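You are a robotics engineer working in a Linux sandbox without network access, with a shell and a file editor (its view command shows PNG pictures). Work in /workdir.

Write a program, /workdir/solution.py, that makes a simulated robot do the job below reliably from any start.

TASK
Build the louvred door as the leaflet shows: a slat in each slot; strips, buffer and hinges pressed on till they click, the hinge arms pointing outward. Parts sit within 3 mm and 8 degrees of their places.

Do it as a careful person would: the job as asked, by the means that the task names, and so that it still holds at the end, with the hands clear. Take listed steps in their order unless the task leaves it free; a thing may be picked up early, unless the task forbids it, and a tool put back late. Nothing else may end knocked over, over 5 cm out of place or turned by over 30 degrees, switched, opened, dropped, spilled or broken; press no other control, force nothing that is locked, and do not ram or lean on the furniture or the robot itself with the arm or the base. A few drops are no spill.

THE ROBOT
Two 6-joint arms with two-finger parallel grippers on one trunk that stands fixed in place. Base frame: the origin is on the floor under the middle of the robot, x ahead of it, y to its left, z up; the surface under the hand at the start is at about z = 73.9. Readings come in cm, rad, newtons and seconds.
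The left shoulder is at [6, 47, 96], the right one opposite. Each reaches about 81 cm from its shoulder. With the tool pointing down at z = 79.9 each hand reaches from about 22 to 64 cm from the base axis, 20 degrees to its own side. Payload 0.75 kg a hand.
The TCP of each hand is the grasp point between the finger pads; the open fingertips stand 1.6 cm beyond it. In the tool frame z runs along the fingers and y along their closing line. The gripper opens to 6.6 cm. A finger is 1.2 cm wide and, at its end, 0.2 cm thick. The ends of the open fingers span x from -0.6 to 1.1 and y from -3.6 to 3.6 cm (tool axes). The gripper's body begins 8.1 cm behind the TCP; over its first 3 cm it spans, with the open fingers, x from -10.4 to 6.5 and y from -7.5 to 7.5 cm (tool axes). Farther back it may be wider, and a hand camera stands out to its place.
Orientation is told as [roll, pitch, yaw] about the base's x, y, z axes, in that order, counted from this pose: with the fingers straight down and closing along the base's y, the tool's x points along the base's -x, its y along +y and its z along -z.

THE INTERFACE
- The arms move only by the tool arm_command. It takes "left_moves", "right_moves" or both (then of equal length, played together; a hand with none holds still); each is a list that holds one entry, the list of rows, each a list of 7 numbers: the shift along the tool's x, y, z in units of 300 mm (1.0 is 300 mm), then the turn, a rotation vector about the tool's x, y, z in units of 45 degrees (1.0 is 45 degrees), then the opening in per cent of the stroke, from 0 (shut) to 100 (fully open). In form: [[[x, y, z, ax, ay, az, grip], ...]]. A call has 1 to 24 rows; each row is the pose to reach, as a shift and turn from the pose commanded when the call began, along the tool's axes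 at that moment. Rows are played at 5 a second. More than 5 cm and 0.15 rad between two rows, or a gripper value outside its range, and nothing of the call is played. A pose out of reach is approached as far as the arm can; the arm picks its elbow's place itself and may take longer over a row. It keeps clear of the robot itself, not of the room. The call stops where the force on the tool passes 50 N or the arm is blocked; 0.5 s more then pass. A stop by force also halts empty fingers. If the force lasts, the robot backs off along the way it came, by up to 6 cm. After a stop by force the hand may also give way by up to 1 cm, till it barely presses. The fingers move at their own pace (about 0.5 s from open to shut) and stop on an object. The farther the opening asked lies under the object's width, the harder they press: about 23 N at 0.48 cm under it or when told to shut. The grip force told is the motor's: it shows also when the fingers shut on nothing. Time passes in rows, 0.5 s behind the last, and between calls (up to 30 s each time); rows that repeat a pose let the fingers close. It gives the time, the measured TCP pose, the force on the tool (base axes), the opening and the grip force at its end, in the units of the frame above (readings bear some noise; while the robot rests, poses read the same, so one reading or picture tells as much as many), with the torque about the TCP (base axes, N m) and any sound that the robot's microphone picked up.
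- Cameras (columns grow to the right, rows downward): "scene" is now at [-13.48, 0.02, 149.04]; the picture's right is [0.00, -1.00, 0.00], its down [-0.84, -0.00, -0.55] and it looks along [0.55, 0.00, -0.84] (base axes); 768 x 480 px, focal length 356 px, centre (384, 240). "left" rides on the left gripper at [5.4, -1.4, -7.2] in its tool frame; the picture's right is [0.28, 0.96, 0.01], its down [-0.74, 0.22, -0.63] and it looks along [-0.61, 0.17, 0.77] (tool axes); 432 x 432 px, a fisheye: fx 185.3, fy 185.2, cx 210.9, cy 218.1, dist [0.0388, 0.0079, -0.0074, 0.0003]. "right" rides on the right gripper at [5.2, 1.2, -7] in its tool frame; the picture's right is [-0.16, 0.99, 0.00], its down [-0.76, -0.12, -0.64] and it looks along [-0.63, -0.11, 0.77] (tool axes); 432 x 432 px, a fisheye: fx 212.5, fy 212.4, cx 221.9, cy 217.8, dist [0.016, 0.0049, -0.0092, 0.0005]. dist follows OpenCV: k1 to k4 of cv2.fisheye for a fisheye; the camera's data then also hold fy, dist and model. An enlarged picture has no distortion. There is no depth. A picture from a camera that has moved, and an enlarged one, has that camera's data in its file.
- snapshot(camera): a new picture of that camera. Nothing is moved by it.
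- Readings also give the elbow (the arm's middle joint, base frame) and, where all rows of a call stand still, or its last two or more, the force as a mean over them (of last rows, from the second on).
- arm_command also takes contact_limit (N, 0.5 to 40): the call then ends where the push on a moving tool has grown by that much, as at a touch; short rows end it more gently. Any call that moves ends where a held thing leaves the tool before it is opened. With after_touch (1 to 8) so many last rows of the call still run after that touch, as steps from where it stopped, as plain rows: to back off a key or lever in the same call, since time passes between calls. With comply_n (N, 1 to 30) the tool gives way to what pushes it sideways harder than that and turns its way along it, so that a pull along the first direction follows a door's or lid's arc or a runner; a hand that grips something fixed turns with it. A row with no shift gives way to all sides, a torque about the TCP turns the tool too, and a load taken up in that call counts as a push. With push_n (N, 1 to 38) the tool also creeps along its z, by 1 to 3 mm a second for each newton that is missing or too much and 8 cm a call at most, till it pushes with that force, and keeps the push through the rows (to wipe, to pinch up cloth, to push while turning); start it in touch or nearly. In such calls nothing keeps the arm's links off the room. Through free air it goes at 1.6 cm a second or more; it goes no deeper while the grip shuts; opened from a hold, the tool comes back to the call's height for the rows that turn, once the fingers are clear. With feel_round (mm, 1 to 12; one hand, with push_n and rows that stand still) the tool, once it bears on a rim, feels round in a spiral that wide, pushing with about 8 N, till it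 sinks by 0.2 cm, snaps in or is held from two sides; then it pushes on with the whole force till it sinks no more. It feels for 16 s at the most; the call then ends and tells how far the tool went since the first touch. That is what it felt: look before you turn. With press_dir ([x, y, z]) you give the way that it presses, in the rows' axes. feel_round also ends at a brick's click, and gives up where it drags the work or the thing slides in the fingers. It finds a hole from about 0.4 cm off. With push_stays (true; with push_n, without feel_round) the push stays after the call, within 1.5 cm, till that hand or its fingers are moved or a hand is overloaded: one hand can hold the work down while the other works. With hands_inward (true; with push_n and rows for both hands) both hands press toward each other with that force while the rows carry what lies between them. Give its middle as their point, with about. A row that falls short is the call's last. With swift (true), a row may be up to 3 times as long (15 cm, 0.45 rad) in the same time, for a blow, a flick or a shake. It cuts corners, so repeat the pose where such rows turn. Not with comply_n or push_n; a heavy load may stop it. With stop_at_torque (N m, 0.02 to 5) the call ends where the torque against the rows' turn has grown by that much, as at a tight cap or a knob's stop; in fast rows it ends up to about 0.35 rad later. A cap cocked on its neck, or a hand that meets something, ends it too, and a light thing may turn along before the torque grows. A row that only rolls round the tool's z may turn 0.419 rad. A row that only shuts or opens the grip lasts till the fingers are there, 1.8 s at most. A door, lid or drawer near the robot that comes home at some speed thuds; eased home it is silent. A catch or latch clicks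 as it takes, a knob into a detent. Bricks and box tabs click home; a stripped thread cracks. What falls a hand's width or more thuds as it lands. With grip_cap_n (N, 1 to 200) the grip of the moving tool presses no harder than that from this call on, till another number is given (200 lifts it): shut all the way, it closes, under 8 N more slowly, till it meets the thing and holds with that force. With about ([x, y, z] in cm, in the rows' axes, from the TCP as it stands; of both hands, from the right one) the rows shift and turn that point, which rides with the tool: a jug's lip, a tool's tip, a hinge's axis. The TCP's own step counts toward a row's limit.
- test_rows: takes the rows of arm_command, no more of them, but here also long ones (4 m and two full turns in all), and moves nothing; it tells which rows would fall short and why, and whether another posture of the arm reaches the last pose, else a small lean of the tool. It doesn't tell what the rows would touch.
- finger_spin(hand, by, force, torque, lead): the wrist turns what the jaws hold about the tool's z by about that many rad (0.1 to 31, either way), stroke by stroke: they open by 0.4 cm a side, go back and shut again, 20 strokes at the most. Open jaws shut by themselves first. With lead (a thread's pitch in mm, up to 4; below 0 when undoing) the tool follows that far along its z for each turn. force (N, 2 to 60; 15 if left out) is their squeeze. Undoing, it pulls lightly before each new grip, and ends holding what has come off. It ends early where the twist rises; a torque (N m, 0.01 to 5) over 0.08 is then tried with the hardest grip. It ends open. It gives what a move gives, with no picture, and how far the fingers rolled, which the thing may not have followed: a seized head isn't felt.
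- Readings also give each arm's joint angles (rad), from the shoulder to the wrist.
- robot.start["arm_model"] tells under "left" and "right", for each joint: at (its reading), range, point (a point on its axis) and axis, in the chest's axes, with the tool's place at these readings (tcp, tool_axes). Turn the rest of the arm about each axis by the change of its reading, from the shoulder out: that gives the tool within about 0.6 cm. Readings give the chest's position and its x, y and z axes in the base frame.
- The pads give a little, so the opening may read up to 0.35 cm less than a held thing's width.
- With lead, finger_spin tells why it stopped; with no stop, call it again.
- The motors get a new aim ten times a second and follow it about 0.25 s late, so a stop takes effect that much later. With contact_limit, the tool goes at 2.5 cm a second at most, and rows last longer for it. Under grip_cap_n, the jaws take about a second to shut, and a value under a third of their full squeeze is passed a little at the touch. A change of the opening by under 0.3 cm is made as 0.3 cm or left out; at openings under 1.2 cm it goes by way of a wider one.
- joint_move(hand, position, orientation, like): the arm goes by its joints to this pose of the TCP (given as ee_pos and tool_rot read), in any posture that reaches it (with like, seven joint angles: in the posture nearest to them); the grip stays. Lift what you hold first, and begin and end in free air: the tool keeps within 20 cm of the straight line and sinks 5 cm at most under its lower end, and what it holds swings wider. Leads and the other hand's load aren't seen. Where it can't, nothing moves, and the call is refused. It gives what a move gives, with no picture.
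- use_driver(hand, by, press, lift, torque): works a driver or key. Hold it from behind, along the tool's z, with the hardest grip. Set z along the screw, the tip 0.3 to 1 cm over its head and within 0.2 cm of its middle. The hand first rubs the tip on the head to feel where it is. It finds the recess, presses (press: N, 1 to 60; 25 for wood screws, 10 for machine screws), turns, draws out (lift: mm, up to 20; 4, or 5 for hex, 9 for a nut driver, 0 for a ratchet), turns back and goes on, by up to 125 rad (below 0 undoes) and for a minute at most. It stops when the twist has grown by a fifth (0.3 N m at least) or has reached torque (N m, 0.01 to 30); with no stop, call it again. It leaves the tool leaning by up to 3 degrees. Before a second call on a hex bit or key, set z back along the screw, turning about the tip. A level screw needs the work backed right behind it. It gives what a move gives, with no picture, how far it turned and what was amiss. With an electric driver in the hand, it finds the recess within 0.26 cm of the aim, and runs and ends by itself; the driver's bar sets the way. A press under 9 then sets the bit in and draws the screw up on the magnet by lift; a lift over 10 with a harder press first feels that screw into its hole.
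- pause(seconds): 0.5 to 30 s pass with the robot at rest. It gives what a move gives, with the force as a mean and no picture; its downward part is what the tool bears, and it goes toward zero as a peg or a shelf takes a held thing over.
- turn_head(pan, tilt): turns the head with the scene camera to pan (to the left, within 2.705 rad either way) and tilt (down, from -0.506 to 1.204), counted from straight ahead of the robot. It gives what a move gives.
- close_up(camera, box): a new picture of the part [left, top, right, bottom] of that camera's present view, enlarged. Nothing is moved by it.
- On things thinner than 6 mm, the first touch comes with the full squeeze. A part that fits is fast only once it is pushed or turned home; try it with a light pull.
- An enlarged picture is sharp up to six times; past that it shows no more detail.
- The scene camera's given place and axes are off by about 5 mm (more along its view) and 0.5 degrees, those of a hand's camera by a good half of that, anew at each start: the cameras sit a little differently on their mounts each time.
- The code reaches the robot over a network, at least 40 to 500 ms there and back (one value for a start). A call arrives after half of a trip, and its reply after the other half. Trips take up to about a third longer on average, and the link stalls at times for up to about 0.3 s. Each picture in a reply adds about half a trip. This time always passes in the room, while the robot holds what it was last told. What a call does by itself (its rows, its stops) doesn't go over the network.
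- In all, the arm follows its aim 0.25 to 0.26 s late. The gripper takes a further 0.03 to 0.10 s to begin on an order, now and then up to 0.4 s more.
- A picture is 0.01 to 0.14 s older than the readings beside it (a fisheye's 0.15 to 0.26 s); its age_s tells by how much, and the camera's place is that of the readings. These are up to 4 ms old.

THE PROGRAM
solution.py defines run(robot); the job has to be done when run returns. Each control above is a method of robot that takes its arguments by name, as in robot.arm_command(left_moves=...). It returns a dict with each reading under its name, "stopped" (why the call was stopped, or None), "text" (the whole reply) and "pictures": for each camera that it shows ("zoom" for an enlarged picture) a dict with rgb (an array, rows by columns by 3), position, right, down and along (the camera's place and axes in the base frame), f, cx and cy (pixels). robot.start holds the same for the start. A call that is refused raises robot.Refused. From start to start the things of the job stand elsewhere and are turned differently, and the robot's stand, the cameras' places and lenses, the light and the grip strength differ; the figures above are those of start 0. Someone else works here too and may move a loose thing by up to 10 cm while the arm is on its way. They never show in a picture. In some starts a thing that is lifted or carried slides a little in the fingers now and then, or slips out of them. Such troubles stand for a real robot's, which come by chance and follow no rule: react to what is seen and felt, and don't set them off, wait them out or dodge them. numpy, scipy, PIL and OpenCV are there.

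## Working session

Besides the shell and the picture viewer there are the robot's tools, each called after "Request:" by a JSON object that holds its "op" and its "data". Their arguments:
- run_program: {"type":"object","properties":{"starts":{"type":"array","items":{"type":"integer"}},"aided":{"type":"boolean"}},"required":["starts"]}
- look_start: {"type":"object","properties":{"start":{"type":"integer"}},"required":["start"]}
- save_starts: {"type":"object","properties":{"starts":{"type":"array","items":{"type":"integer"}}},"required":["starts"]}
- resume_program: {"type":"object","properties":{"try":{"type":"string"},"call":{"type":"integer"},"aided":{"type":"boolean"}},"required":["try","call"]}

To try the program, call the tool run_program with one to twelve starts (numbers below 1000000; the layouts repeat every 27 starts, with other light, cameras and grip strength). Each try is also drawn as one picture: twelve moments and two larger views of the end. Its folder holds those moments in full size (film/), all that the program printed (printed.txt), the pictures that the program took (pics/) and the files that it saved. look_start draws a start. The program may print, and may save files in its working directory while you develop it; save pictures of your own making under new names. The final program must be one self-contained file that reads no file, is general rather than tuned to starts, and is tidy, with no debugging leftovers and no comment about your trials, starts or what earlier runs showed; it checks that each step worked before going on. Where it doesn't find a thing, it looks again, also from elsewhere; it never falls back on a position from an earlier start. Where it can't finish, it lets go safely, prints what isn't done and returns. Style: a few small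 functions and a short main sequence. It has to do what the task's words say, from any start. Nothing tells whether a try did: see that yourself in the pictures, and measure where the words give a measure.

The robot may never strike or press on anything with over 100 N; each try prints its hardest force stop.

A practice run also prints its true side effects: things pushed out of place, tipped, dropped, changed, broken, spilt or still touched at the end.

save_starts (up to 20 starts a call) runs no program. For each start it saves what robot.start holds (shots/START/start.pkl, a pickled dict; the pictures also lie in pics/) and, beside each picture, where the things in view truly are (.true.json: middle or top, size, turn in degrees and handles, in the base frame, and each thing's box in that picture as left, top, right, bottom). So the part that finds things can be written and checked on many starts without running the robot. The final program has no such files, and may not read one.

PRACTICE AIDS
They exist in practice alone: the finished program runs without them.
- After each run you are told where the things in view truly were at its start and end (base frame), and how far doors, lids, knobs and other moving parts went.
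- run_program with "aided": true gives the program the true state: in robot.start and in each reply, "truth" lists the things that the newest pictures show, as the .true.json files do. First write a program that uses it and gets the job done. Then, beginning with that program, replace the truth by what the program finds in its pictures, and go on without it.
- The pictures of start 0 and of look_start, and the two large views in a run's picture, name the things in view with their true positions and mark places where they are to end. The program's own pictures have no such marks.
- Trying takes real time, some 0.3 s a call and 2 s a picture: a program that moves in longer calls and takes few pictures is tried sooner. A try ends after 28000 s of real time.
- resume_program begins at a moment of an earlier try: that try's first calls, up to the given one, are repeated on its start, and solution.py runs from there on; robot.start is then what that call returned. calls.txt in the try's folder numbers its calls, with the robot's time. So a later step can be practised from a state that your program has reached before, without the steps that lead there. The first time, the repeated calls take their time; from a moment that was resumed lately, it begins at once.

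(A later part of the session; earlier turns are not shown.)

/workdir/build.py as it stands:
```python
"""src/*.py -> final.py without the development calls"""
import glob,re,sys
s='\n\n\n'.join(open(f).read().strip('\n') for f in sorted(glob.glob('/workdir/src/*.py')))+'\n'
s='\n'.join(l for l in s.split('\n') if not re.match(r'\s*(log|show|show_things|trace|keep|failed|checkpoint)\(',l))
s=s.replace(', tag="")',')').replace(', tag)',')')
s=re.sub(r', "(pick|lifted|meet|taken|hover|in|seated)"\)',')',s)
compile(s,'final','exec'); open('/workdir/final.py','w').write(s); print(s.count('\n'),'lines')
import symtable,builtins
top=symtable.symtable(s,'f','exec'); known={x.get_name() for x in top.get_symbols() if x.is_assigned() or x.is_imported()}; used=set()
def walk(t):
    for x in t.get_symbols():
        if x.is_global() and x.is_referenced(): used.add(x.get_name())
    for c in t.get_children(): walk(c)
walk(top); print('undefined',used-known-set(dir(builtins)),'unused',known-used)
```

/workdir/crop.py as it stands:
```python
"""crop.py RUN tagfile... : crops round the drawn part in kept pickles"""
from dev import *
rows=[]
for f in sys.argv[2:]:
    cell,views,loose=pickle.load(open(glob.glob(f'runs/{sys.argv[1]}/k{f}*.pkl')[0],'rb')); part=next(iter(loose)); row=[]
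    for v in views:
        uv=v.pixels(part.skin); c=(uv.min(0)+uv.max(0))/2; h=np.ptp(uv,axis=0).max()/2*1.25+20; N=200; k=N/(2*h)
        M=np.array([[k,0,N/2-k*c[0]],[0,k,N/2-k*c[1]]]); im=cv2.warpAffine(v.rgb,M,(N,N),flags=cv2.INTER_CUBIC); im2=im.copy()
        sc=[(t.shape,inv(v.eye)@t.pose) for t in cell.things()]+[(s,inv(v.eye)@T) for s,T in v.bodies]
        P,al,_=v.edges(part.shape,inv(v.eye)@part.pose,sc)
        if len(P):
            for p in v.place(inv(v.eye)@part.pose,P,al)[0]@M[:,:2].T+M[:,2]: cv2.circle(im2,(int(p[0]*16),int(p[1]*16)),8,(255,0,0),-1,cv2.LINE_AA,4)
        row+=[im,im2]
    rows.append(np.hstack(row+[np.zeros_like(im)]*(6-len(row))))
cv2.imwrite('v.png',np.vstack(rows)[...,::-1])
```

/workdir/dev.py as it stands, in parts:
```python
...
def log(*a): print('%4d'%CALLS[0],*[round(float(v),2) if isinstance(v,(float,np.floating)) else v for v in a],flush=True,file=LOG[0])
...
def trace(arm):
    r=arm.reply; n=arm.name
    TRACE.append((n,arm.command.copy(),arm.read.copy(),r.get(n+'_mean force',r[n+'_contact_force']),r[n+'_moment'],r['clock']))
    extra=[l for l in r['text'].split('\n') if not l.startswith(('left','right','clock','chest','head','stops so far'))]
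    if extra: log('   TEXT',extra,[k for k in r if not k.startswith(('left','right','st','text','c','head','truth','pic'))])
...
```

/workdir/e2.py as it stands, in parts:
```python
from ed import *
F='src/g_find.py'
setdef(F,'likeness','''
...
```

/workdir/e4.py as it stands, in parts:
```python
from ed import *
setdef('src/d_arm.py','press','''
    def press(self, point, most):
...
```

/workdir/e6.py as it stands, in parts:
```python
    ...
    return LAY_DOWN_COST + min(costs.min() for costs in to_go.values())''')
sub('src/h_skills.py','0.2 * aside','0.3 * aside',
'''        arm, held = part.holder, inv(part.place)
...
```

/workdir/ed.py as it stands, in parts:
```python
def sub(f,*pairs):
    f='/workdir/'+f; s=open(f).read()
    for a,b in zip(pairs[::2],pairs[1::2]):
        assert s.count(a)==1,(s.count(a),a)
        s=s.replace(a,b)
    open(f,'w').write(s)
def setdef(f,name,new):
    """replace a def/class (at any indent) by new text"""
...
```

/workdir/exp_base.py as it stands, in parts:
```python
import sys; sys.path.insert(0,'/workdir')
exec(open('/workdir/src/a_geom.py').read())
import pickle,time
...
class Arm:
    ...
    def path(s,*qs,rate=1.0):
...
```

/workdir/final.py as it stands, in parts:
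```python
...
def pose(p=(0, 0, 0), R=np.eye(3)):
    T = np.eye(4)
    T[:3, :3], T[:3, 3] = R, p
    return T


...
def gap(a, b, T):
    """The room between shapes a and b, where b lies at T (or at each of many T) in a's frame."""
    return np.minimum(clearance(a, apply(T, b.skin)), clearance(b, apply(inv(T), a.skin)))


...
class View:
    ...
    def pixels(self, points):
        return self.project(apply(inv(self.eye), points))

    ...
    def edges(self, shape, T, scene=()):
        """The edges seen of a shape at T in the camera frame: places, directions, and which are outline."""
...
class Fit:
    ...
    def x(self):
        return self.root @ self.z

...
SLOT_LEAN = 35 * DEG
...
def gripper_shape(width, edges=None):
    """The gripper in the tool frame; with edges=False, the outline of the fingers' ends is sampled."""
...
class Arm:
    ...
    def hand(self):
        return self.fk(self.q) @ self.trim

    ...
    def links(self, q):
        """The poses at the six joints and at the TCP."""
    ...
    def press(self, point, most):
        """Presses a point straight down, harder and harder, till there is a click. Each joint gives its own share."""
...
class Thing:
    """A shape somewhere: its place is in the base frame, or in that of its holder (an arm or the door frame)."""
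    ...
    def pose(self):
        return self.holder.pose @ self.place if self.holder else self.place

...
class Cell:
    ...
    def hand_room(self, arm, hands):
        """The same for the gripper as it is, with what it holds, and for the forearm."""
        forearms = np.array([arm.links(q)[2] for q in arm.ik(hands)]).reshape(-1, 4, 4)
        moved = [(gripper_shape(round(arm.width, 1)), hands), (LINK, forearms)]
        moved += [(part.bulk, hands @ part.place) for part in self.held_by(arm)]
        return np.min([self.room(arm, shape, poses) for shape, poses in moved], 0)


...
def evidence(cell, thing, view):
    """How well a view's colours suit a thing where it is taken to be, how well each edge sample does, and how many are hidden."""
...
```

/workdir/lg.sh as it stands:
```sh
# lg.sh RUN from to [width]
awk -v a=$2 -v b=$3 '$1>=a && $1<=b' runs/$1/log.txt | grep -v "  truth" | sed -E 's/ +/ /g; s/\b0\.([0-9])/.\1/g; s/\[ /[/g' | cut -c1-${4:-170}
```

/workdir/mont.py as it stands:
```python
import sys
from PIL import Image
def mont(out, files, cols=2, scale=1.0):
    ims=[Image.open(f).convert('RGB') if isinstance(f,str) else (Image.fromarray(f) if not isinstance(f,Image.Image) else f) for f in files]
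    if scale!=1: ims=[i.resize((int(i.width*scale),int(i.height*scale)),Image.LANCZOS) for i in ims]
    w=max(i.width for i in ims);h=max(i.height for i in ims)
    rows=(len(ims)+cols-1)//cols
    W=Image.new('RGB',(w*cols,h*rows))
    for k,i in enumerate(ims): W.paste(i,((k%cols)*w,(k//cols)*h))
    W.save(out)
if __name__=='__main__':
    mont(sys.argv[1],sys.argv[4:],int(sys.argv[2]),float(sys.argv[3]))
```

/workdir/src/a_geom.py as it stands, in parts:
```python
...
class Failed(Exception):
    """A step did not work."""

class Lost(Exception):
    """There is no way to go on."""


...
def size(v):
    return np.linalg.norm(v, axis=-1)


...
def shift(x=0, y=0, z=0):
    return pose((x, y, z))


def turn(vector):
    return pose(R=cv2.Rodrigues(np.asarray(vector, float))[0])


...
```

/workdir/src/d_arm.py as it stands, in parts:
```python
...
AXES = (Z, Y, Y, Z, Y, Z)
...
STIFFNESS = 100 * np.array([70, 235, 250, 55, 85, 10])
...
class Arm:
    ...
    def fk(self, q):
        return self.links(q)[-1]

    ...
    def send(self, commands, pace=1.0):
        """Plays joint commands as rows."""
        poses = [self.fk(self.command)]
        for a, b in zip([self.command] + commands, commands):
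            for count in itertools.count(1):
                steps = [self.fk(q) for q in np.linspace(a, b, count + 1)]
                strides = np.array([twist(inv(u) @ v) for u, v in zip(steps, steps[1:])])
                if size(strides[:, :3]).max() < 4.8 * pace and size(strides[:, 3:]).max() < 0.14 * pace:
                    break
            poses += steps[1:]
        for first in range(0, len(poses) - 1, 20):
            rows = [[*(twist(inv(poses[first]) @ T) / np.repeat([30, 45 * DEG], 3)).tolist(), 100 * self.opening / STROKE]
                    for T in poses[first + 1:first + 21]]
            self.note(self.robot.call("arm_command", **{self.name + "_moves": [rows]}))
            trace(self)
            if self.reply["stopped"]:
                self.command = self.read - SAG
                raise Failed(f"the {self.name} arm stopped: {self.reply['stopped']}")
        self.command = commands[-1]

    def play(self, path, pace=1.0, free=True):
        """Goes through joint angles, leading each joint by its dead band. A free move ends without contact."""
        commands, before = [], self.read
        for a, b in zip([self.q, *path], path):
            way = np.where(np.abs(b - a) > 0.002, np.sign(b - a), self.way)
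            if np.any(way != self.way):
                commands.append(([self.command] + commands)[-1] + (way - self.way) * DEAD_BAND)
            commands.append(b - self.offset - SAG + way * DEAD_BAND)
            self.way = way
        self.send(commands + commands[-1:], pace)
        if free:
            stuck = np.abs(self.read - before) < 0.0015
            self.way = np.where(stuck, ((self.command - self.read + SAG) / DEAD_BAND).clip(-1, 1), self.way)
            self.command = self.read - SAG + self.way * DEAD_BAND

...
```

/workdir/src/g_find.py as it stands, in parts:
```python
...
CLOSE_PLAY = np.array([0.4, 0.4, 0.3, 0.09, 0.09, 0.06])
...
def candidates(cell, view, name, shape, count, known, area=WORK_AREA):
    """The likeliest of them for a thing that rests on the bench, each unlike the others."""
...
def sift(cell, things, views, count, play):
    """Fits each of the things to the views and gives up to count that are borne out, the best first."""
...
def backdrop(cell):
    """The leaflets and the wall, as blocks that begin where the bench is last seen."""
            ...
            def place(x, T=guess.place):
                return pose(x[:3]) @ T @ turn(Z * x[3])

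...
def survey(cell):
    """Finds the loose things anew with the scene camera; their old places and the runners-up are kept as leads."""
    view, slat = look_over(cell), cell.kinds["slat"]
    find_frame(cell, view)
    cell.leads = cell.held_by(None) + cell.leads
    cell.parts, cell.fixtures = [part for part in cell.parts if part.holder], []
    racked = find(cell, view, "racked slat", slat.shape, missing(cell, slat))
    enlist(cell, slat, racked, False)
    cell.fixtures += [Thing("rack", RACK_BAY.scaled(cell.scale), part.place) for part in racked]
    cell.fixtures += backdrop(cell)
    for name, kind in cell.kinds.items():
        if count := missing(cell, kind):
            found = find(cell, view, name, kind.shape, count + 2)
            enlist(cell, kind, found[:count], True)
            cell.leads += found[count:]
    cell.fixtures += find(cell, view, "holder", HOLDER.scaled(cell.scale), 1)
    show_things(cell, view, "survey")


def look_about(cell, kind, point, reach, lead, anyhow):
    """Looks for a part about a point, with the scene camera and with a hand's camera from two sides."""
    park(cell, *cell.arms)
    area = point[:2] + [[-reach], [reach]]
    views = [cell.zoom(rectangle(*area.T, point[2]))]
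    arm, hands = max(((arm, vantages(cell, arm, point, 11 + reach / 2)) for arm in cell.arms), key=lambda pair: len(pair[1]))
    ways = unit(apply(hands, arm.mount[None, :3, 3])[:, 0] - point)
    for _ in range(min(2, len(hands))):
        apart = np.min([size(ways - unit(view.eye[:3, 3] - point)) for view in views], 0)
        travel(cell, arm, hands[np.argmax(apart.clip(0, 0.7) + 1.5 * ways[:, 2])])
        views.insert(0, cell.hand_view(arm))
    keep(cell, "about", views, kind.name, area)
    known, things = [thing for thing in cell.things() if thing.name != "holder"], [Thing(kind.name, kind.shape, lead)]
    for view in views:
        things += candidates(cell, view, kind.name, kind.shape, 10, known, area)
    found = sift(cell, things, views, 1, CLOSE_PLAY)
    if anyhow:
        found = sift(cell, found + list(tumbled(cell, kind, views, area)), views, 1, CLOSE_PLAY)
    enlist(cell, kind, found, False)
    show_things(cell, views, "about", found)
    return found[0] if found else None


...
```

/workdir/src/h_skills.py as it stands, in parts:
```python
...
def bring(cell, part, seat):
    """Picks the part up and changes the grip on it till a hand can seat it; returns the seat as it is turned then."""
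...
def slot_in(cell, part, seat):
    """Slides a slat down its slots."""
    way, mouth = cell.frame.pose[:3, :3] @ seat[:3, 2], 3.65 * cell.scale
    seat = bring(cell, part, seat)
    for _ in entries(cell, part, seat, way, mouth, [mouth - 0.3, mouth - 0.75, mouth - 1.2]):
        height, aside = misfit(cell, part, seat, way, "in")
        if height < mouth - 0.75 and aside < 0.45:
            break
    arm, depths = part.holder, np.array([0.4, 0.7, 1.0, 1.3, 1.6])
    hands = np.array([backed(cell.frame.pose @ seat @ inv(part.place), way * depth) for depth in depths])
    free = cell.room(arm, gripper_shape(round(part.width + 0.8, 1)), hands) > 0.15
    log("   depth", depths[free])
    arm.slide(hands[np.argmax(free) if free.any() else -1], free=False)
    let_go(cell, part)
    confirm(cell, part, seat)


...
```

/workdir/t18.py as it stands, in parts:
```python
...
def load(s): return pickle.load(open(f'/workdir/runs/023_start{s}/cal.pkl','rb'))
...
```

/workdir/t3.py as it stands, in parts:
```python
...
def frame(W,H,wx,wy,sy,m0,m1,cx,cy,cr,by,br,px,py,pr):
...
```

View /workdir/v.png

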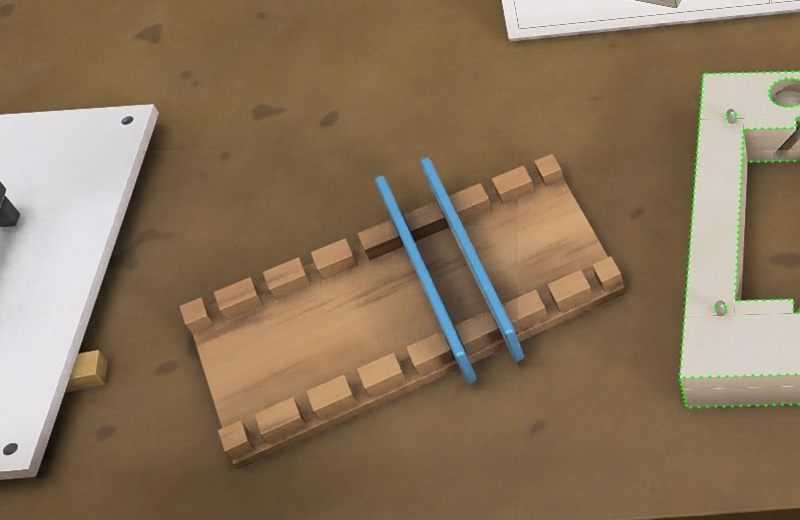

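```bash
cd /workdir && sh lg.sh 028_start28 849 876 250 | grep -v "look\|misfit"; sh lg.sh 028_start28 887 1000 150 | grep "pick\|bring\|press\|TEXT\|hinge"; grep "truth" runs/028_start28/log.txt | tail -1 | grep -o "(' hinge[^)]*)"; sed -n 859,868p runs/028_start28/calls.txt | cut -c1-260; python -c "
import cv2,numpy as np
a=[cv2.imread('runs/028_start28/'+f) for f in ('f0858_in.jpg','f0875_seated.jpg')]; cv2.imwrite('v.png',cv2.resize(np.vstack(a),None,fx=.4,fy=.4,interpolation=cv2.INTER_AREA))"
```

```text
 850 err 1.33 [.117 -.009 .04 -.003 -.003 .003] .86
 851 rel .9 [.095 -.135 .82 -.009 -.002 -.002] [-5.7 -13.9 4.9]
 852 rel .5 [.094 -.141 .519 -.011 -0. -.003] [-7.2 -16.8 7.5]
 853 rel .1 [.002 -.041 .243 -.009 -.001 -.002] [-6.6 -17.4 8.7]
 858 press 7.6 20.33 False [0. 0. 0.]
 859 press 15.96 8.62 False [.066 .036 0. ]
 860 press 22.8 8.21 False [.066 .036 0. ]
 861 press 27.74 7.6 False [.066 .036 0. ]
 862 press 31.54 7.45 False [.066 .036 0. ]
 863 press 34.96 7.86 False [.066 .036 0. ]
 864 press 38.0 7.37 False [.066 .036 0. ]
 875 FAILED the hinge is not where it should be
 887 find hinge 4 ['*80', '*62', '43', '42', '38', '36', '36'] [68.6 -19.8 75.2] [30.5 44.9 76.9]
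 895 find hinge 1 ['*53', '53', '53', '46'] [30.3 44.7 77.2]
 895 pick left w2.5 at [0. 0. -.6] z[-0. 0. 1.] x[1. -0. 0.] 9.16 0 [0. 0. 0.]
 901 look pick [.66] 74/120 101/144 w61 like .89 [.01 .04 -.03 -.01 -.01 -.01]
 910 bring inf 8.13 0
 932 bring inf 4.03 -1
 954 bring .72 8.4 -1
 981 press 7.6 3.94 False [0. 0. 0.]
 982 press 15.96 10.9 False [-.016 .02 -.053]
 983 TEXT ['heard: snap'] ['heard']
 983 press 22.8 20.54 True [-.014 .049 -.195]
 986 ===== hinge 11
 997 find hinge 1 ['*67', '67', '67', '43'] [68.7 -19.8 75.1]
 997 pick right w1.5 at [0. 0. 2.2] z[0. .7 -.7] x[-0. -.7 -.7] 12.57 13 [-.228 .076 .038]
(' hinge', [70.3, -20.5, 76.2], -125.0, 0)
(' hinge', [30.9, 43.5, 76.2], 29.0, 180)
859 1286.7 s arm_command
860 1287.6 s arm_command
861 1288.5 s arm_command
862 1289.4 s arm_command
863 1290.3 s arm_command
864 1291.2 s arm_command
865 1292.1 s arm_command
866 1293.4 s arm_command
867 1294.9 s arm_command
868 1298.4 s arm_command
```

View /workdir/v.png

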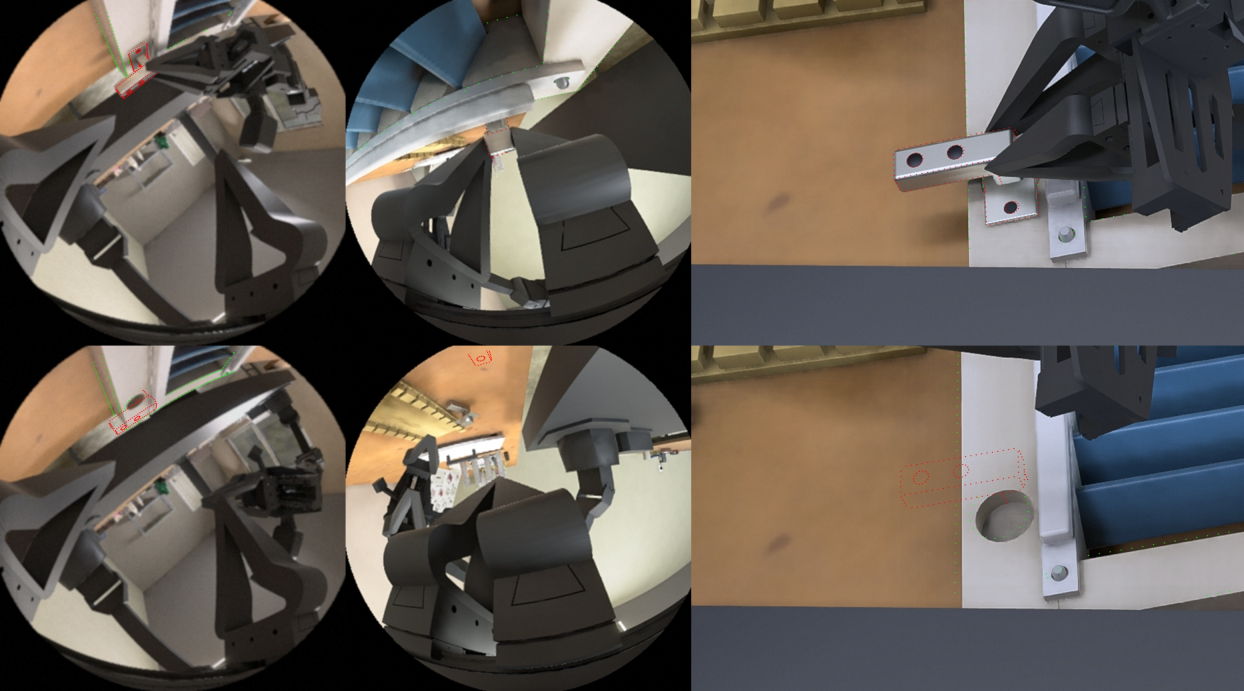

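```bash
cd /workdir && cat > t38.py <<'E'
from dev import *
for f in ('0834_inhinge','0858_inhinge','0875_bad'):
    cell,views,loose=pickle.load(open(f'runs/028_start28/k{f}.pkl','rb')); a=cell.arms[1]
    print(f,'read',a.read,'cmd',a.command,'hand',a.hand[:3,3],a.hand[:3,2],'wrist',a.links(a.q)[3][:3,3],'elbow',a.links(a.q)[2][:3,3])
    print('  room',cell.hand_room(a,a.hand[None]), 'trunk',gap(cell.trunk.bulk,gripper_shape(1.5),a.hand),gap(cell.trunk.bulk,LINK,a.links(a.q)[2]))
print(a.reply['text'])
E
python t38.py; sed -n 850,876p runs/028_start28/calls.txt | tr '\n' ';'
```

```text
0834_inhinge read [ 1.19   1.127  0.867  1.192  0.524 -1.606] cmd [ 1.192  1.135  0.846  1.176  0.525 -1.593] hand [25.193 22.057 81.633] [-0.192  0.853 -0.486] wrist [29.061  5.232 91.377] elbow [ 17.974 -19.863 103.516]
  room [-0.02] trunk 0.9870186 6.5350857
0858_inhinge read [ 1.192  1.14   0.859  1.157  0.524 -1.578] cmd [ 1.189  1.136  0.848  1.184  0.524 -1.604] hand [25.178 21.947 80.71 ] [-0.193  0.84  -0.507] wrist [28.97   5.309 90.854] elbow [ 17.958 -19.752 103.13 ]
  room [-0.837] trunk 0.84550476 6.3729515
0875_bad read [ 1.211  0.974  0.817  0.937  0.499 -1.3  ] cmd [ 1.213  0.965  0.816  0.936  0.497 -1.298] hand [25.943 23.771 92.608] [-0.108  0.887 -0.45 ] wrist [ 28.11    6.067 101.589] elbow [ 16.828 -20.994 107.948]
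  room [5.094] trunk 5.0935516 12.121533
clock: 1304.1
left_ee_pos: [33.05, 30.06, 88.15]
left_tool_rot: [1.199, -0.527, 2.47]
left_contact_force: [-7.2, 1.1, 3.8]
left_mean force: [-7.2, 0.72, 3.49]
left_moment: [0.18, -0.24, 0.02]
left_width: 6.58
left_finger_force: 0.0
left_joint angles: [0.112, 0.613, 0.0, 1.817, 0.782, 1.758, 2.635]
left_elbow: [27.99, 44.5, 117.11]
right_ee_pos: [24.57, 24.35, 91.99]
right_tool_rot: [-0.359, -1.047, 2.073]
right_contact_force: [-9.0, -19.6, 4.1]
right_mean force: [-8.01, -20.15, 3.03]
right_moment: [-0.09, 0.19, 0.15]
right_width: 0.0
right_finger_force: 25.6
right_joint angles: [1.211, 0.974, 0.0, 0.817, 0.937, 0.499, -1.3]
right_elbow: [15.91, -20.59, 107.9]
chest position: [-0.01, 0.01, 96.0]
chest axes: [[1.0, 0.0, 0.0], [0.0, 1.0, 0.0], [0.0, 0.0, 1.0]]
head pan, tilt: [0.002, 0.881]
850 1278.3 s arm_command;851 1279.6 s arm_command;852 1280.9 s arm_command;853 1282.0 s arm_command;854 1283.2 s pause;855 1283.3 s snapshot;856 1284.6 s pause;857 1284.8 s snapshot;858 1285.1 s close_up;859 1286.7 s arm_command;860 1287.6 s arm_command;861 1288.5 s arm_command;862 1289.4 s arm_command;863 1290.3 s arm_command;864 1291.2 s arm_command;865 1292.1 s arm_command;866 1293.4 s arm_command;867 1294.9 s arm_command;868 1298.4 s arm_command;869 1300.0 s arm_command;870 1301.5 s arm_command;871 1302.7 s pause;872 1302.8 s snapshot;873 1304.1 s pause;874 1304.3 s snapshot;875 1304.6 s close_up;876 1310.1 s arm_command;
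```

```bash
cd /workdir && cat > solution.py <<'E'
import sys; sys.path.insert(0,'/workdir')
from dev import *
def run(robot):
    cell,views,loose=pickle.load(open('/workdir/runs/028_start28/k0858_inhinge.pkl','rb')); a=cell.arms[1]; part=next(iter(loose))
    class R(Counting):
        def __getattr__(s,n):
            def call(**k):
                if n=='arm_command':
                    t=s.r.test_rows(**k); print('TEST',{k:v for k,v in t.items() if k!='pictures'})
                r=getattr(s.r,n)(**k); print([l for l in r['text'].split('\n') if not l.startswith(('left_','right_t','right_w','right_f','right_mo','right_el','right_c','chest','head','clock'))],r['stopped']); return r
            return call
    cell.robot.robot=R(robot)
    a.press(part.pose[:3,3],20)
E
```

```text
(no output)
```

Request:
{"op": "resume_program", "data": {"try": "028_start28", "call": 858, "aided": true}}

```text
start 28: the program ran to its end; ended at 1295 s after 16 calls; force stops 0; side effects: lv hinge1 is still touched; picture: runs/029_start28/film.png
truly, at the start (base frame, cm): door frame middle [39.7, 12.3, 76.3], turned 0.0 degrees; louvre slat middle [37.9, 53.0, 76.5], turned 100.0 degrees; louvre slat middle [38.4, 50.1, 76.5], turned 100.0 degrees; louvre slat middle [38.9, 47.2, 76.5], turned 100.0 degrees; louvre slat middle [39.5, 44.3, 76.5], turned 100.0 degrees; louvre slat middle [40.0, 41.4, 76.5], turned 100.0 degrees; louvre slat middle [40.5, 38.4, 76.5], turned 100.0 degrees; louvre slat middle [41.0, 35.5, 76.5], turned 100.0 degrees; louvre slat middle [41.5, 32.6, 76.5], turned 100.0 degrees; cover strip middle [43.2, -12.5, 74.9], turned 0.0 degrees; cover strip middle [41.2, -34.8, 74.9], turned -178.0 degrees; door hinge middle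 [70.3, -20.5, 76.2], turned -125.0 degrees; door hinge middle [50.1, -5.1, 75.5], turned -57.0 degrees; door buffer middle [35.4, -3.2, 74.9], turned 112.0 degrees; slat rack middle [39.7, 42.8, 75.1], turned -80.0 degrees; hinge holder middle [40.9, -28.7, 75.0], turned -87.0 degrees
truly, at the end (base frame, cm): door frame middle [37.2, 15.2, 76.3], turned 12.0 degrees; louvre slat middle [27.1, 13.0, 75.9], turned 12.0 degrees; louvre slat middle [30.0, 13.6, 75.9], turned 12.0 degrees; louvre slat middle [32.9, 14.2, 75.9], turned 12.0 degrees; louvre slat middle [35.8, 14.9, 75.9], turned 12.0 degrees; louvre slat middle [38.7, 15.5, 75.9], turned 12.0 degrees; louvre slat middle [41.6, 16.0, 75.9], turned 12.0 degrees; louvre slat middle [44.5, 16.7, 75.9], turned 12.0 degrees; louvre slat middle [47.4, 17.3, 75.9], turned 12.0 degrees; cover strip middle [38.8, 7.6, 78.3], turned 12.0 degrees; cover strip middle [35.7, 22.7, 78.3], turned -168.0 degrees; door hinge middle [70.3, -20.5, 76.2], turned -125.0 degrees; door hinge middle [24.9, 25.0, 80.5], turned 12.0 degrees; door buffer middle [35.4, -3.2, 74.9], turned 112.0 degrees; slat rack middle [39.7, 42.7, 75.1], turned -80.0 degrees; board rest middle [36.6, 68.9, 74.9], turned -103.0 degrees
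 0.0 rad)", "right joints allow a turn about the tool's z of: [3.316, 0.0]"] None
TEST {'stopped': None, 'text': 'every row is in reach', 'every row is in reach': '', 'truth': [{'name': 'door frame', 'centre': [37.2, 15.0, 76.3], 'size': [32.6, 24.3, 4.3], 'yaw': 12.0, 'tilt': 0, 'foot_top_z': [74.1, 78.5]}, {'name': 'louvre slat', 'centre': [27.1, 12.8, 75.9], 'size': [3.2, 15.6, 0.6], 'yaw': 12.0, 'tilt': 55, 'foot_top_z': [74.5, 77.4]}, {'name': 'louvre slat', 'centre': [30.0, 13.4, 75.9], 'size': [3.2, 15.6, 0.6], 'yaw': 12.0, 'tilt': 55, 'foot_top_z': [74.5, 77.4]}, {'name': 'louvre slat', 'centre': [32.9, 14.1, 75.9], 'size': [3.2, 15.6, 0.6], 'yaw': 12.0, 'tilt': 55, 'foot_top_z': [74.5, 77.4]}, {'name': 'louvre slat', 'centre': [35.8, 14.7, 75.9], 'size': [3.2, 15.6, 0.6], 'yaw': 12.0, 'tilt': 55, 'foot_top_z': [74.5, 77.4]}, {'name': 'louvre slat', 'centre': [38.6, 15.4, 75.9], 'size': [3.2, 15.6, 0.6], 'yaw': 12.0, 'tilt': 55, 'foot_top_z': [74.5, 77.4]}, {'name': 'louvre slat', 'centre': [41.6, 15.9, 75.9], 'size': [3.2, 15.6, 0.6], 'yaw': 12.0, 'tilt': 55, 'foot_top_z': [74.5, 77.4]}, {'name': 'louvre slat', 'centre': [44.4, 16.6, 75.9], 'size': [3.2, 15.6, 0.6], 'yaw': 12.0, 'tilt': 55, 'foot_top_z': [74.5, 77.4]}, {'name': 'louvre slat', 'centre': [47.3, 17.3, 75.9], 'size': [3.2, 15.6, 0.6], 'yaw': 12.0, 'tilt': 55, 'foot_top_z': [74.5, 77.4]}, {'name': 'cover strip', 'centre': [38.8, 7.5, 78.3], 'size': [30.2, 1.6, 1.6], 'yaw': 12.0, 'tilt': 0, 'foot_top_z': [77.5, 79.1]}, {'name': 'cover strip', 'centre': [35.5, 22.5, 78.3], 'size': [30.2, 1.6, 1.6], 'yaw': -168.0, 'tilt': 0, 'foot_top_z': [77.5, 79.1]}, {'name': 'door hinge', 'centre': [70.3, -20.5, 76.2], 'size': [4.7, 5.8, 4.0], 'yaw': -125.0, 'tilt': 0, 'foot_top_z': [74.1, 78.2]}, {'name': 'door hinge',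 'centre': [24.5, 24.4, 78.6], 'size': [4.7, 5.8, 4.0], 'yaw': 13.0, 'tilt': 0, 'foot_top_z': [76.5, 80.6]}, {'name': 'door buffer', 'centre': [35.4, -3.2, 74.9], 'size': [1.6, 1.6, 2.9], 'yaw': 112.0, 'tilt': 91, 'foot_top_z': [74.0, 75.8]}, {'name': 'slat rack', 'centre': [39.7, 42.7, 75.1], 'size': [24.1, 11.8, 2.0], 'yaw': -80.0, 'tilt': 0, 'foot_top_z': [74.1, 76.1]}, {'name': 'board rest', 'centre': [36.6, 68.9, 74.9], 'size': [9.8, 25.6, 1.4], 'yaw': -103.0, 'tilt': 0, 'foot_top_z': [74.1, 75.6]}]}
['right_ee_pos: [24.07, 22.99, 81.51]', 'right_joint angles: [1.19, 1.124, 0.0, 0.857, 1.208, 0.515, -1.609]', "right joints allow a turn about the tool's z of: [4.538, -1.396]"] None
```

```bash
cd /workdir && sed -E "s/'truth': \[.*//" runs/029_start28/printed.txt | cut -c1-520 | head -8
```

```text
   0    press 4.0 20.33 False [0. 0. 0.]
TEST {'stopped': None, 'text': 'every row is in reach', 'every row is in reach': '', 
['right_ee_pos: [23.84, 22.46, 79.76]', 'right_mean force: [-1.14, -2.48, 7.32]', 'right_joint angles: [1.19, 1.143, 0.0, 0.859, 1.176, 0.525, -1.593]', "right joints allow a turn about the tool's z of: [4.014, 0.0]"] None
   0    press 8.4 7.81 False [ 0.072  0.015 -0.037]
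TEST {'stopped': None, 'text': "right hand would fall short: row 1, 2, 3 (row 1: the arm would meet the robot's body; short by 1.1 cm and 0.017 rad; no clear posture reaches the last pose from here)", 'right hand would fall short': "row 1, 2, 3 (row 1: the arm would meet the robot's body; short by 1.1 cm and 0.017 rad; no clear posture reaches the last pose from here)", 
['right_ee_pos: [23.83, 22.45, 79.76]', 'right_joint angles: [1.19, 1.143, 0.0, 0.86, 1.178, 0.525, -1.597]', "right hand out of reach, approached as far as the arm can: row 1 (row 1: the arm would meet the robot's body; short by 1.2 cm and 0.017 rad)", "right joints allow a turn about the tool's z of: [3.316, 0.0]"] None
   0    press 12.0 7.38 False [ 0.06   0.005 -0.06 ]
TEST {'stopped': None, 'text': "right hand would fall short: row 1, 2, 3 (row 1: the arm would meet the robot's body; short by 1.1 cm and 0.017 rad; no clear posture reaches the last pose from here)", 'right hand would fall short': "row 1, 2, 3 (row 1: the arm would meet the robot's body; short by 1.1 cm and 0.017 rad; no clear posture reaches the last pose from here)", 
```

```bash
cd /workdir
cat > solution.py <<'E'
import numpy as np
def run(robot):
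    rows=[[0,k*.4/30,0,0,0,0,0] for k in range(1,21)]
    r=robot.arm_command(right_moves=[rows]); print(r['right_ee_pos'])
    robot.arm_command(right_moves=[[[0,0,0,0,0,0,80]]*3])
    robot.arm_command(right_moves=[[[0,0,-k*.05,0,0,0,80] for k in range(1,5)]])
E
```

```text
(no output)
```

Request:
{"op": "resume_program", "data": {"try": "028_start45", "call": 69}}

```text
start 45: the program ran to its end; ended at 121 s after 3 calls; force stops 0; side effects: none; picture: runs/030_start45/film.png
truly, at the start (base frame, cm): door frame middle [39.5, -8.0, 75.3], turned -19.0 degrees; louvre slat middle [52.3, 31.9, 75.5], turned 68.0 degrees; louvre slat middle [51.1, 29.1, 75.5], turned 68.0 degrees; louvre slat middle [50.0, 26.2, 75.5], turned 68.0 degrees; louvre slat middle [48.8, 23.4, 75.5], turned 68.0 degrees; louvre slat middle [47.7, 20.6, 75.5], turned 68.0 degrees; louvre slat middle [46.6, 17.7, 75.5], turned 68.0 degrees; louvre slat middle [45.4, 14.9, 75.5], turned 68.0 degrees; louvre slat middle [44.3, 12.0, 75.5], turned 68.0 degrees; cover strip middle [31.5, -34.1, 73.9], turned -10.0 degrees; cover strip middle [35.2, -41.1, 73.9], turned -9.0 degrees; door hinge middle [55.5, -50.6, 74.4], turned 5.0 degrees; door hinge middle [27.1, -25.9, 74.4], turned -84.0 degrees; door buffer middle [38.7, -58.3, 73.9], turned -171.0 degrees; hinge holder middle [31.2, -47.3, 73.9], turned -100.0 degrees; slat rack middle [48.3, 22.0, 74.1], turned -112.0 degrees
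truly, at the end (base frame, cm): door frame middle [45.9, -9.5, 75.3], turned -17.0 degrees; louvre slat middle [52.3, 31.9, 75.5], turned 68.0 degrees; louvre slat middle [51.1, 29.1, 75.5], turned 68.0 degrees; louvre slat middle [50.0, 26.2, 75.5], turned 68.0 degrees; louvre slat middle [48.8, 23.4, 75.5], turned 68.0 degrees; louvre slat middle [47.7, 20.6, 75.5], turned 68.0 degrees; louvre slat middle [46.6, 17.7, 75.5], turned 68.0 degrees; louvre slat middle [45.4, 14.9, 75.5], turned 68.0 degrees; louvre slat middle [44.3, 12.0, 75.5], turned 68.0 degrees; cover strip middle [31.5, -34.1, 73.9], turned -10.0 degrees; cover strip middle [35.2, -41.1, 73.9], turned -9.0 degrees; door hinge middle [55.5, -50.6, 74.4], turned 5.0 degrees; door hinge middle [27.1, -25.9, 74.4], turned -84.0 degrees; door buffer middle [38.7, -58.3, 73.9], turned -171.0 degrees; leaflet middle [75.2, -10.2, 87.4], turned -105.0 degrees; corner post middle [40.8, 69.5, 81.1], turned -105.0 degrees
[60.46, -14.4, 76.92]
```

```bash
cd /workdir; python crop.py 028_start44 1134_bad && cp v.png o1.png && python crop.py 028_start37 1129_in && python -c "
import cv2,numpy as np
cv2.imwrite('v.png',np.vstack([cv2.imread('o1.png'),cv2.imread('v.png')]))"; grep -h "look" runs/028_*/log.txt | wc -l; cat st.py | head -30
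```

```text
1081
import re,glob,sys,numpy as np,collections
np.set_printoptions(precision=2,suppress=True,linewidth=170)
pat=sys.argv[1]
L=collections.defaultdict(list); M=collections.defaultdict(list); E=collections.defaultdict(list)
for f in sorted(glob.glob(f'runs/{pat}_start*/log.txt')):
    cur=None; tag=None
    for l in open(f):
        w=l.split()
        if '=====' in l: cur=w[2]
        elif len(w)>2 and w[1]=='look':
            tag=w[2]; m=max(eval(re.search(r'\[.*?\]',l).group())); like=float(re.search(r'like (\S+)',l).group(1)); ws=int(re.search(r' w(\d+)',l).group(1))
            L[cur,tag].append((m,ws/100,like))
        elif len(w)>2 and w[1]=='misfit':
            v=[float(x) for x in re.search(r'\[(.*?)\]',l).group(1).split()]
            M[cur,tag].append((float(w[2]),abs(v[0]),abs(v[1]),abs(v[2]),*np.abs(v[3:])))
for k,v in sorted(L.items()):
    v=np.array(v); print(k,len(v),'min',v.min(0),'q10',np.quantile(v,.1,0),'med',np.median(v,0))
for k,v in sorted(M.items()):
    v=np.array(v); print(k,len(v),'med',np.median(v,0),'q90',np.quantile(v,.9,0),'max',v.max(0))
```

View /workdir/v.png

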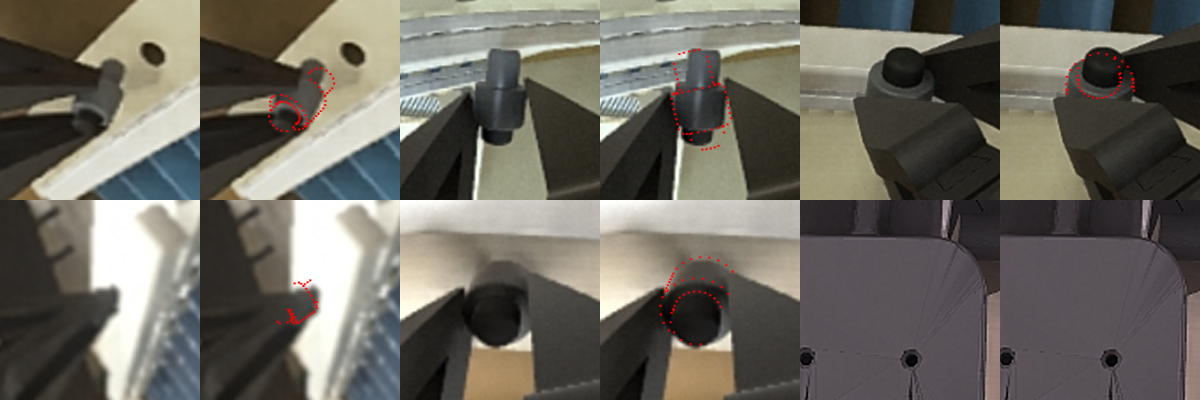

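```bash
cd /workdir && cat > e7.py <<'E'
from ed import *
sub('dev.py',"l.startswith(('left','right','clock'","l.startswith(('left_','right_','left joints','right joints','clock'")
sub('src/a_geom.py','''class Lost(Exception):''','''class Short(Failed):
    """The robot has kept an arm from a pose."""


class Lost(Exception):''')
sub('src/d_arm.py','''                raise Failed(f"the {self.name} arm stopped: {self.reply['stopped']}")
''','''                raise Failed(f"the {self.name} arm stopped: {self.reply['stopped']}")
            if "out of reach" in self.reply["text"]:
                raise Short(f"the {self.name} arm falls short")
''','''        self.send(commands + commands[-1:], pace)
        if free:''','''        try:
            self.send(commands + commands[-1:], pace)
        except Short:
            free = True
        if free:''')
setdef('src/d_arm.py','press','''
    def strain(self, q, point):
        """How far each joint has to be commanded beyond q, for each newton that presses a point straight down."""
        links = self.links(q)[:6]
        return np.einsum("ni,nij,nj->n", np.cross(point - links[:, :3, 3], -Z), links[:, :3, :3], AXES) / STIFFNESS

    def press(self, point, most):
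        """Presses a point straight down, harder and harder, till there is a click."""
        rest, clicks, first, strain = self.command, self.robot.clicks, self.hand[:3, 3], self.strain(self.q, point)
        with contextlib.suppress(Failed):
            with contextlib.suppress(Short):
                for force in most * np.array([0.2, 0.42, 0.6, 0.73, 0.83, 0.92, 1]):
                    felt = size(self.reply.get(self.name + "_mean force", self.reply[self.name + "_contact_force"]))
                    log("   press", force, felt, self.robot.clicks > clicks, self.hand[:3, 3] - first)
                    if self.robot.clicks > clicks or felt > 45 or size(self.hand[:3, 3] - first) > 1.2:
                        break
                    self.send([rest + force * strain] * 3)
            self.send([rest])
''')
sub('src/h_skills.py','''    way, mouth = cell.frame.pose[:3, :3] @ seat[:3, 2], 3.65 * cell.scale
    seat = bring(cell, part, seat)
''','''    seat = bring(cell, part, seat)
    way, mouth = (cell.frame.pose @ turn(Y * SLOT_LEAN))[:3, 2], 3.65 * cell.scale
''')
sub('src/g_find.py','(4, 18)','(4, 22)',
'''    cell.parts, cell.fixtures = [part for part in cell.parts if part.holder], []
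''','''    rack = [thing for thing in cell.fixtures if thing.name == "rack"]
    cell.parts, cell.fixtures = [part for part in cell.parts if part.holder], []
''','''    cell.fixtures += backdrop(cell)
    for name''','''    cell.fixtures += [bay for bay in rack if all(size((bay.place - part.place)[:3, 3]) > 1.5 for part in racked)]
    cell.fixtures += backdrop(cell)
    for name''',
'''        things += candidates(cell, view, kind.name, kind.shape, 10, known, area)
''','''        things += candidates(cell, view, kind.name, kind.shape, 10, known, area)
    if kind.name == "buffer":
        things += [Thing(kind.name, kind.shape, thing.place @ shift(z=1.0) @ turn(X * np.pi)) for thing in things]
''')
E
python e7.py && python build.py && cat > t39.py <<'E'
from dev import *
cell,views,loose=pickle.load(open('runs/028_start28/k0858_inhinge.pkl','rb')); a=cell.arms[1]; part=next(iter(loose))
st=a.strain(a.q,part.pose[:3,3])
for F in (0,4,7.6,8.4,16,38): T=a.fk(a.command+F*st); print(F,gap(cell.trunk.bulk,gripper_shape(1.5),T),gap(cell.trunk.bulk,gripper_shape(1.5),a.fk(a.q+F*st)),a.command+F*st)
print([r for r in pickle.load(open('shots/0/start.pkl','rb'))['arm_model']['right']['range']])
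cell,views,name,area=pickle.load(open('runs/028_start37/k0925_about.pkl','rb')); K=cell.kinds[name]
things=[t for v in views for t in candidates(cell,v,name,K.shape,10,cell.things(),area)]
for z in (.7,1,1.2):
    for T in (np.eye(4),shift(z=z)@turn(X*np.pi)):
        p=sift(cell,[Thing(name,K.shape,t.place@T) for t in things],views,1,CLOSE_PLAY); print(z,[x.pose[:3,2] for x in p])
E
python t39.py
```

```text
1810 lines
undefined set() unused {'run'}
0 -0.36135483 0.83849907 [ 1.189  1.136  0.848  1.184  0.524 -1.604]
4 -0.52989197 0.58766556 [ 1.189  1.148  0.855  1.176  0.524 -1.604]
7.6 -0.8531399 0.48335266 [ 1.189  1.159  0.861  1.17   0.524 -1.605]
8.4 -0.8728905 0.31754875 [ 1.189  1.162  0.862  1.169  0.524 -1.605]
16 -1.3950405 0.092544556 [ 1.189  1.185  0.875  1.155  0.525 -1.605]
38 -1.380043 -0.41625023 [ 1.189  1.252  0.911  1.116  0.527 -1.608]
[[-3.05433, 3.05433], [-1.81514, 1.22173], [0.0, 0.0], [0.03491, 3.10669], [-3.05433, 3.05433], [-1.8326, 2.19911], [-3.05433, 3.05433]]
   0 find buffer 1 ['*59', '38', '31', '20'] [59.4 -3.9 75.2]
0.7 [array([-0.985,  0.171,  0.037])]
   0 find buffer 1 ['*60', '39', '37', '16'] [59.3 -4.  75.3]
0.7 [array([-0.981,  0.19 ,  0.04 ])]
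   0 find buffer 1 ['*59', '38', '31', '20'] [59.4 -3.9 75.2]
1 [array([-0.985,  0.171,  0.037])]
   0 find buffer 1 ['*57', '38', '35', '16'] [59.4 -4.  75.2]
1 [array([-0.981,  0.189,  0.036])]
   0 find buffer 1 ['*59', '38', '31', '20'] [59.4 -3.9 75.2]
1.2 [array([-0.985,  0.171,  0.037])]
   0 find buffer 1 ['*57', '39', '32', '21'] [59.5 -4.  75.1]
1.2 [array([-0.981,  0.193,  0.034])]
```

```bash
cd /workdir && cat >> dev.py <<'E'
def crops(cell,views,part,N=200,pad=20):
    row=[]
    for v in views:
        uv=v.pixels(part.skin); c=(uv.min(0)+uv.max(0))/2; h=np.ptp(uv,axis=0).max()/2*1.25+pad; k=N/(2*h)
        M=np.array([[k,0,N/2-k*c[0]],[0,k,N/2-k*c[1]]]); im=cv2.warpAffine(v.rgb,M,(N,N),flags=cv2.INTER_CUBIC); im2=im.copy()
        sc=[(t.shape,inv(v.eye)@t.pose) for t in cell.things()+[part]]+[(s,inv(v.eye)@T) for s,T in v.bodies]
        P,al,_=v.edges(part.shape,inv(v.eye)@part.pose,sc)
        if len(P):
            for p in v.place(inv(v.eye)@part.pose,P,al)[0]@M[:,:2].T+M[:,2]: cv2.circle(im2,(int(p[0]*16),int(p[1]*16)),8,(255,0,0),-1,cv2.LINE_AA,4)
        row+=[im,im2]
    return np.hstack(row+[np.zeros_like(im)]*(6-len(row)))
def vsave(rows): cv2.imwrite('/workdir/v.png',np.vstack(rows)[...,::-1])
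E
cat > t40.py <<'E'
from dev import *
cell,views,name,area=pickle.load(open('runs/028_start37/k0925_about.pkl','rb')); K=cell.kinds[name]
things=[t for v in views for t in candidates(cell,v,name,K.shape,10,cell.things(),area)]
p=sift(cell,things,views,1,CLOSE_PLAY)[0]; rows=[crops(cell,views,p)]
print([(round(c,2),round(e.sum()),len(e),u) for c,e,u in (evidence(cell,p,v) for v in views)])
p=Thing(name,K.shape,p.place@shift(z=1)@turn(X*np.pi)); sift(cell,[p],views,1,CLOSE_PLAY); rows+=[crops(cell,views,p)]
print([(round(c,2),round(e.sum()),len(e),u) for c,e,u in (evidence(cell,p,v) for v in views)])
vsave(rows)
E
python t40.py
```

```text
   0 find buffer 1 ['*59', '38', '31', '20'] [59.4 -3.9 75.2]
[(np.float64(0.81), 59, 76, np.int64(9))]
   0 find buffer 1 ['*38'] [58.3 -3.7 75.2]
[(np.float64(0.5), 47, 55, np.int64(15))]
```

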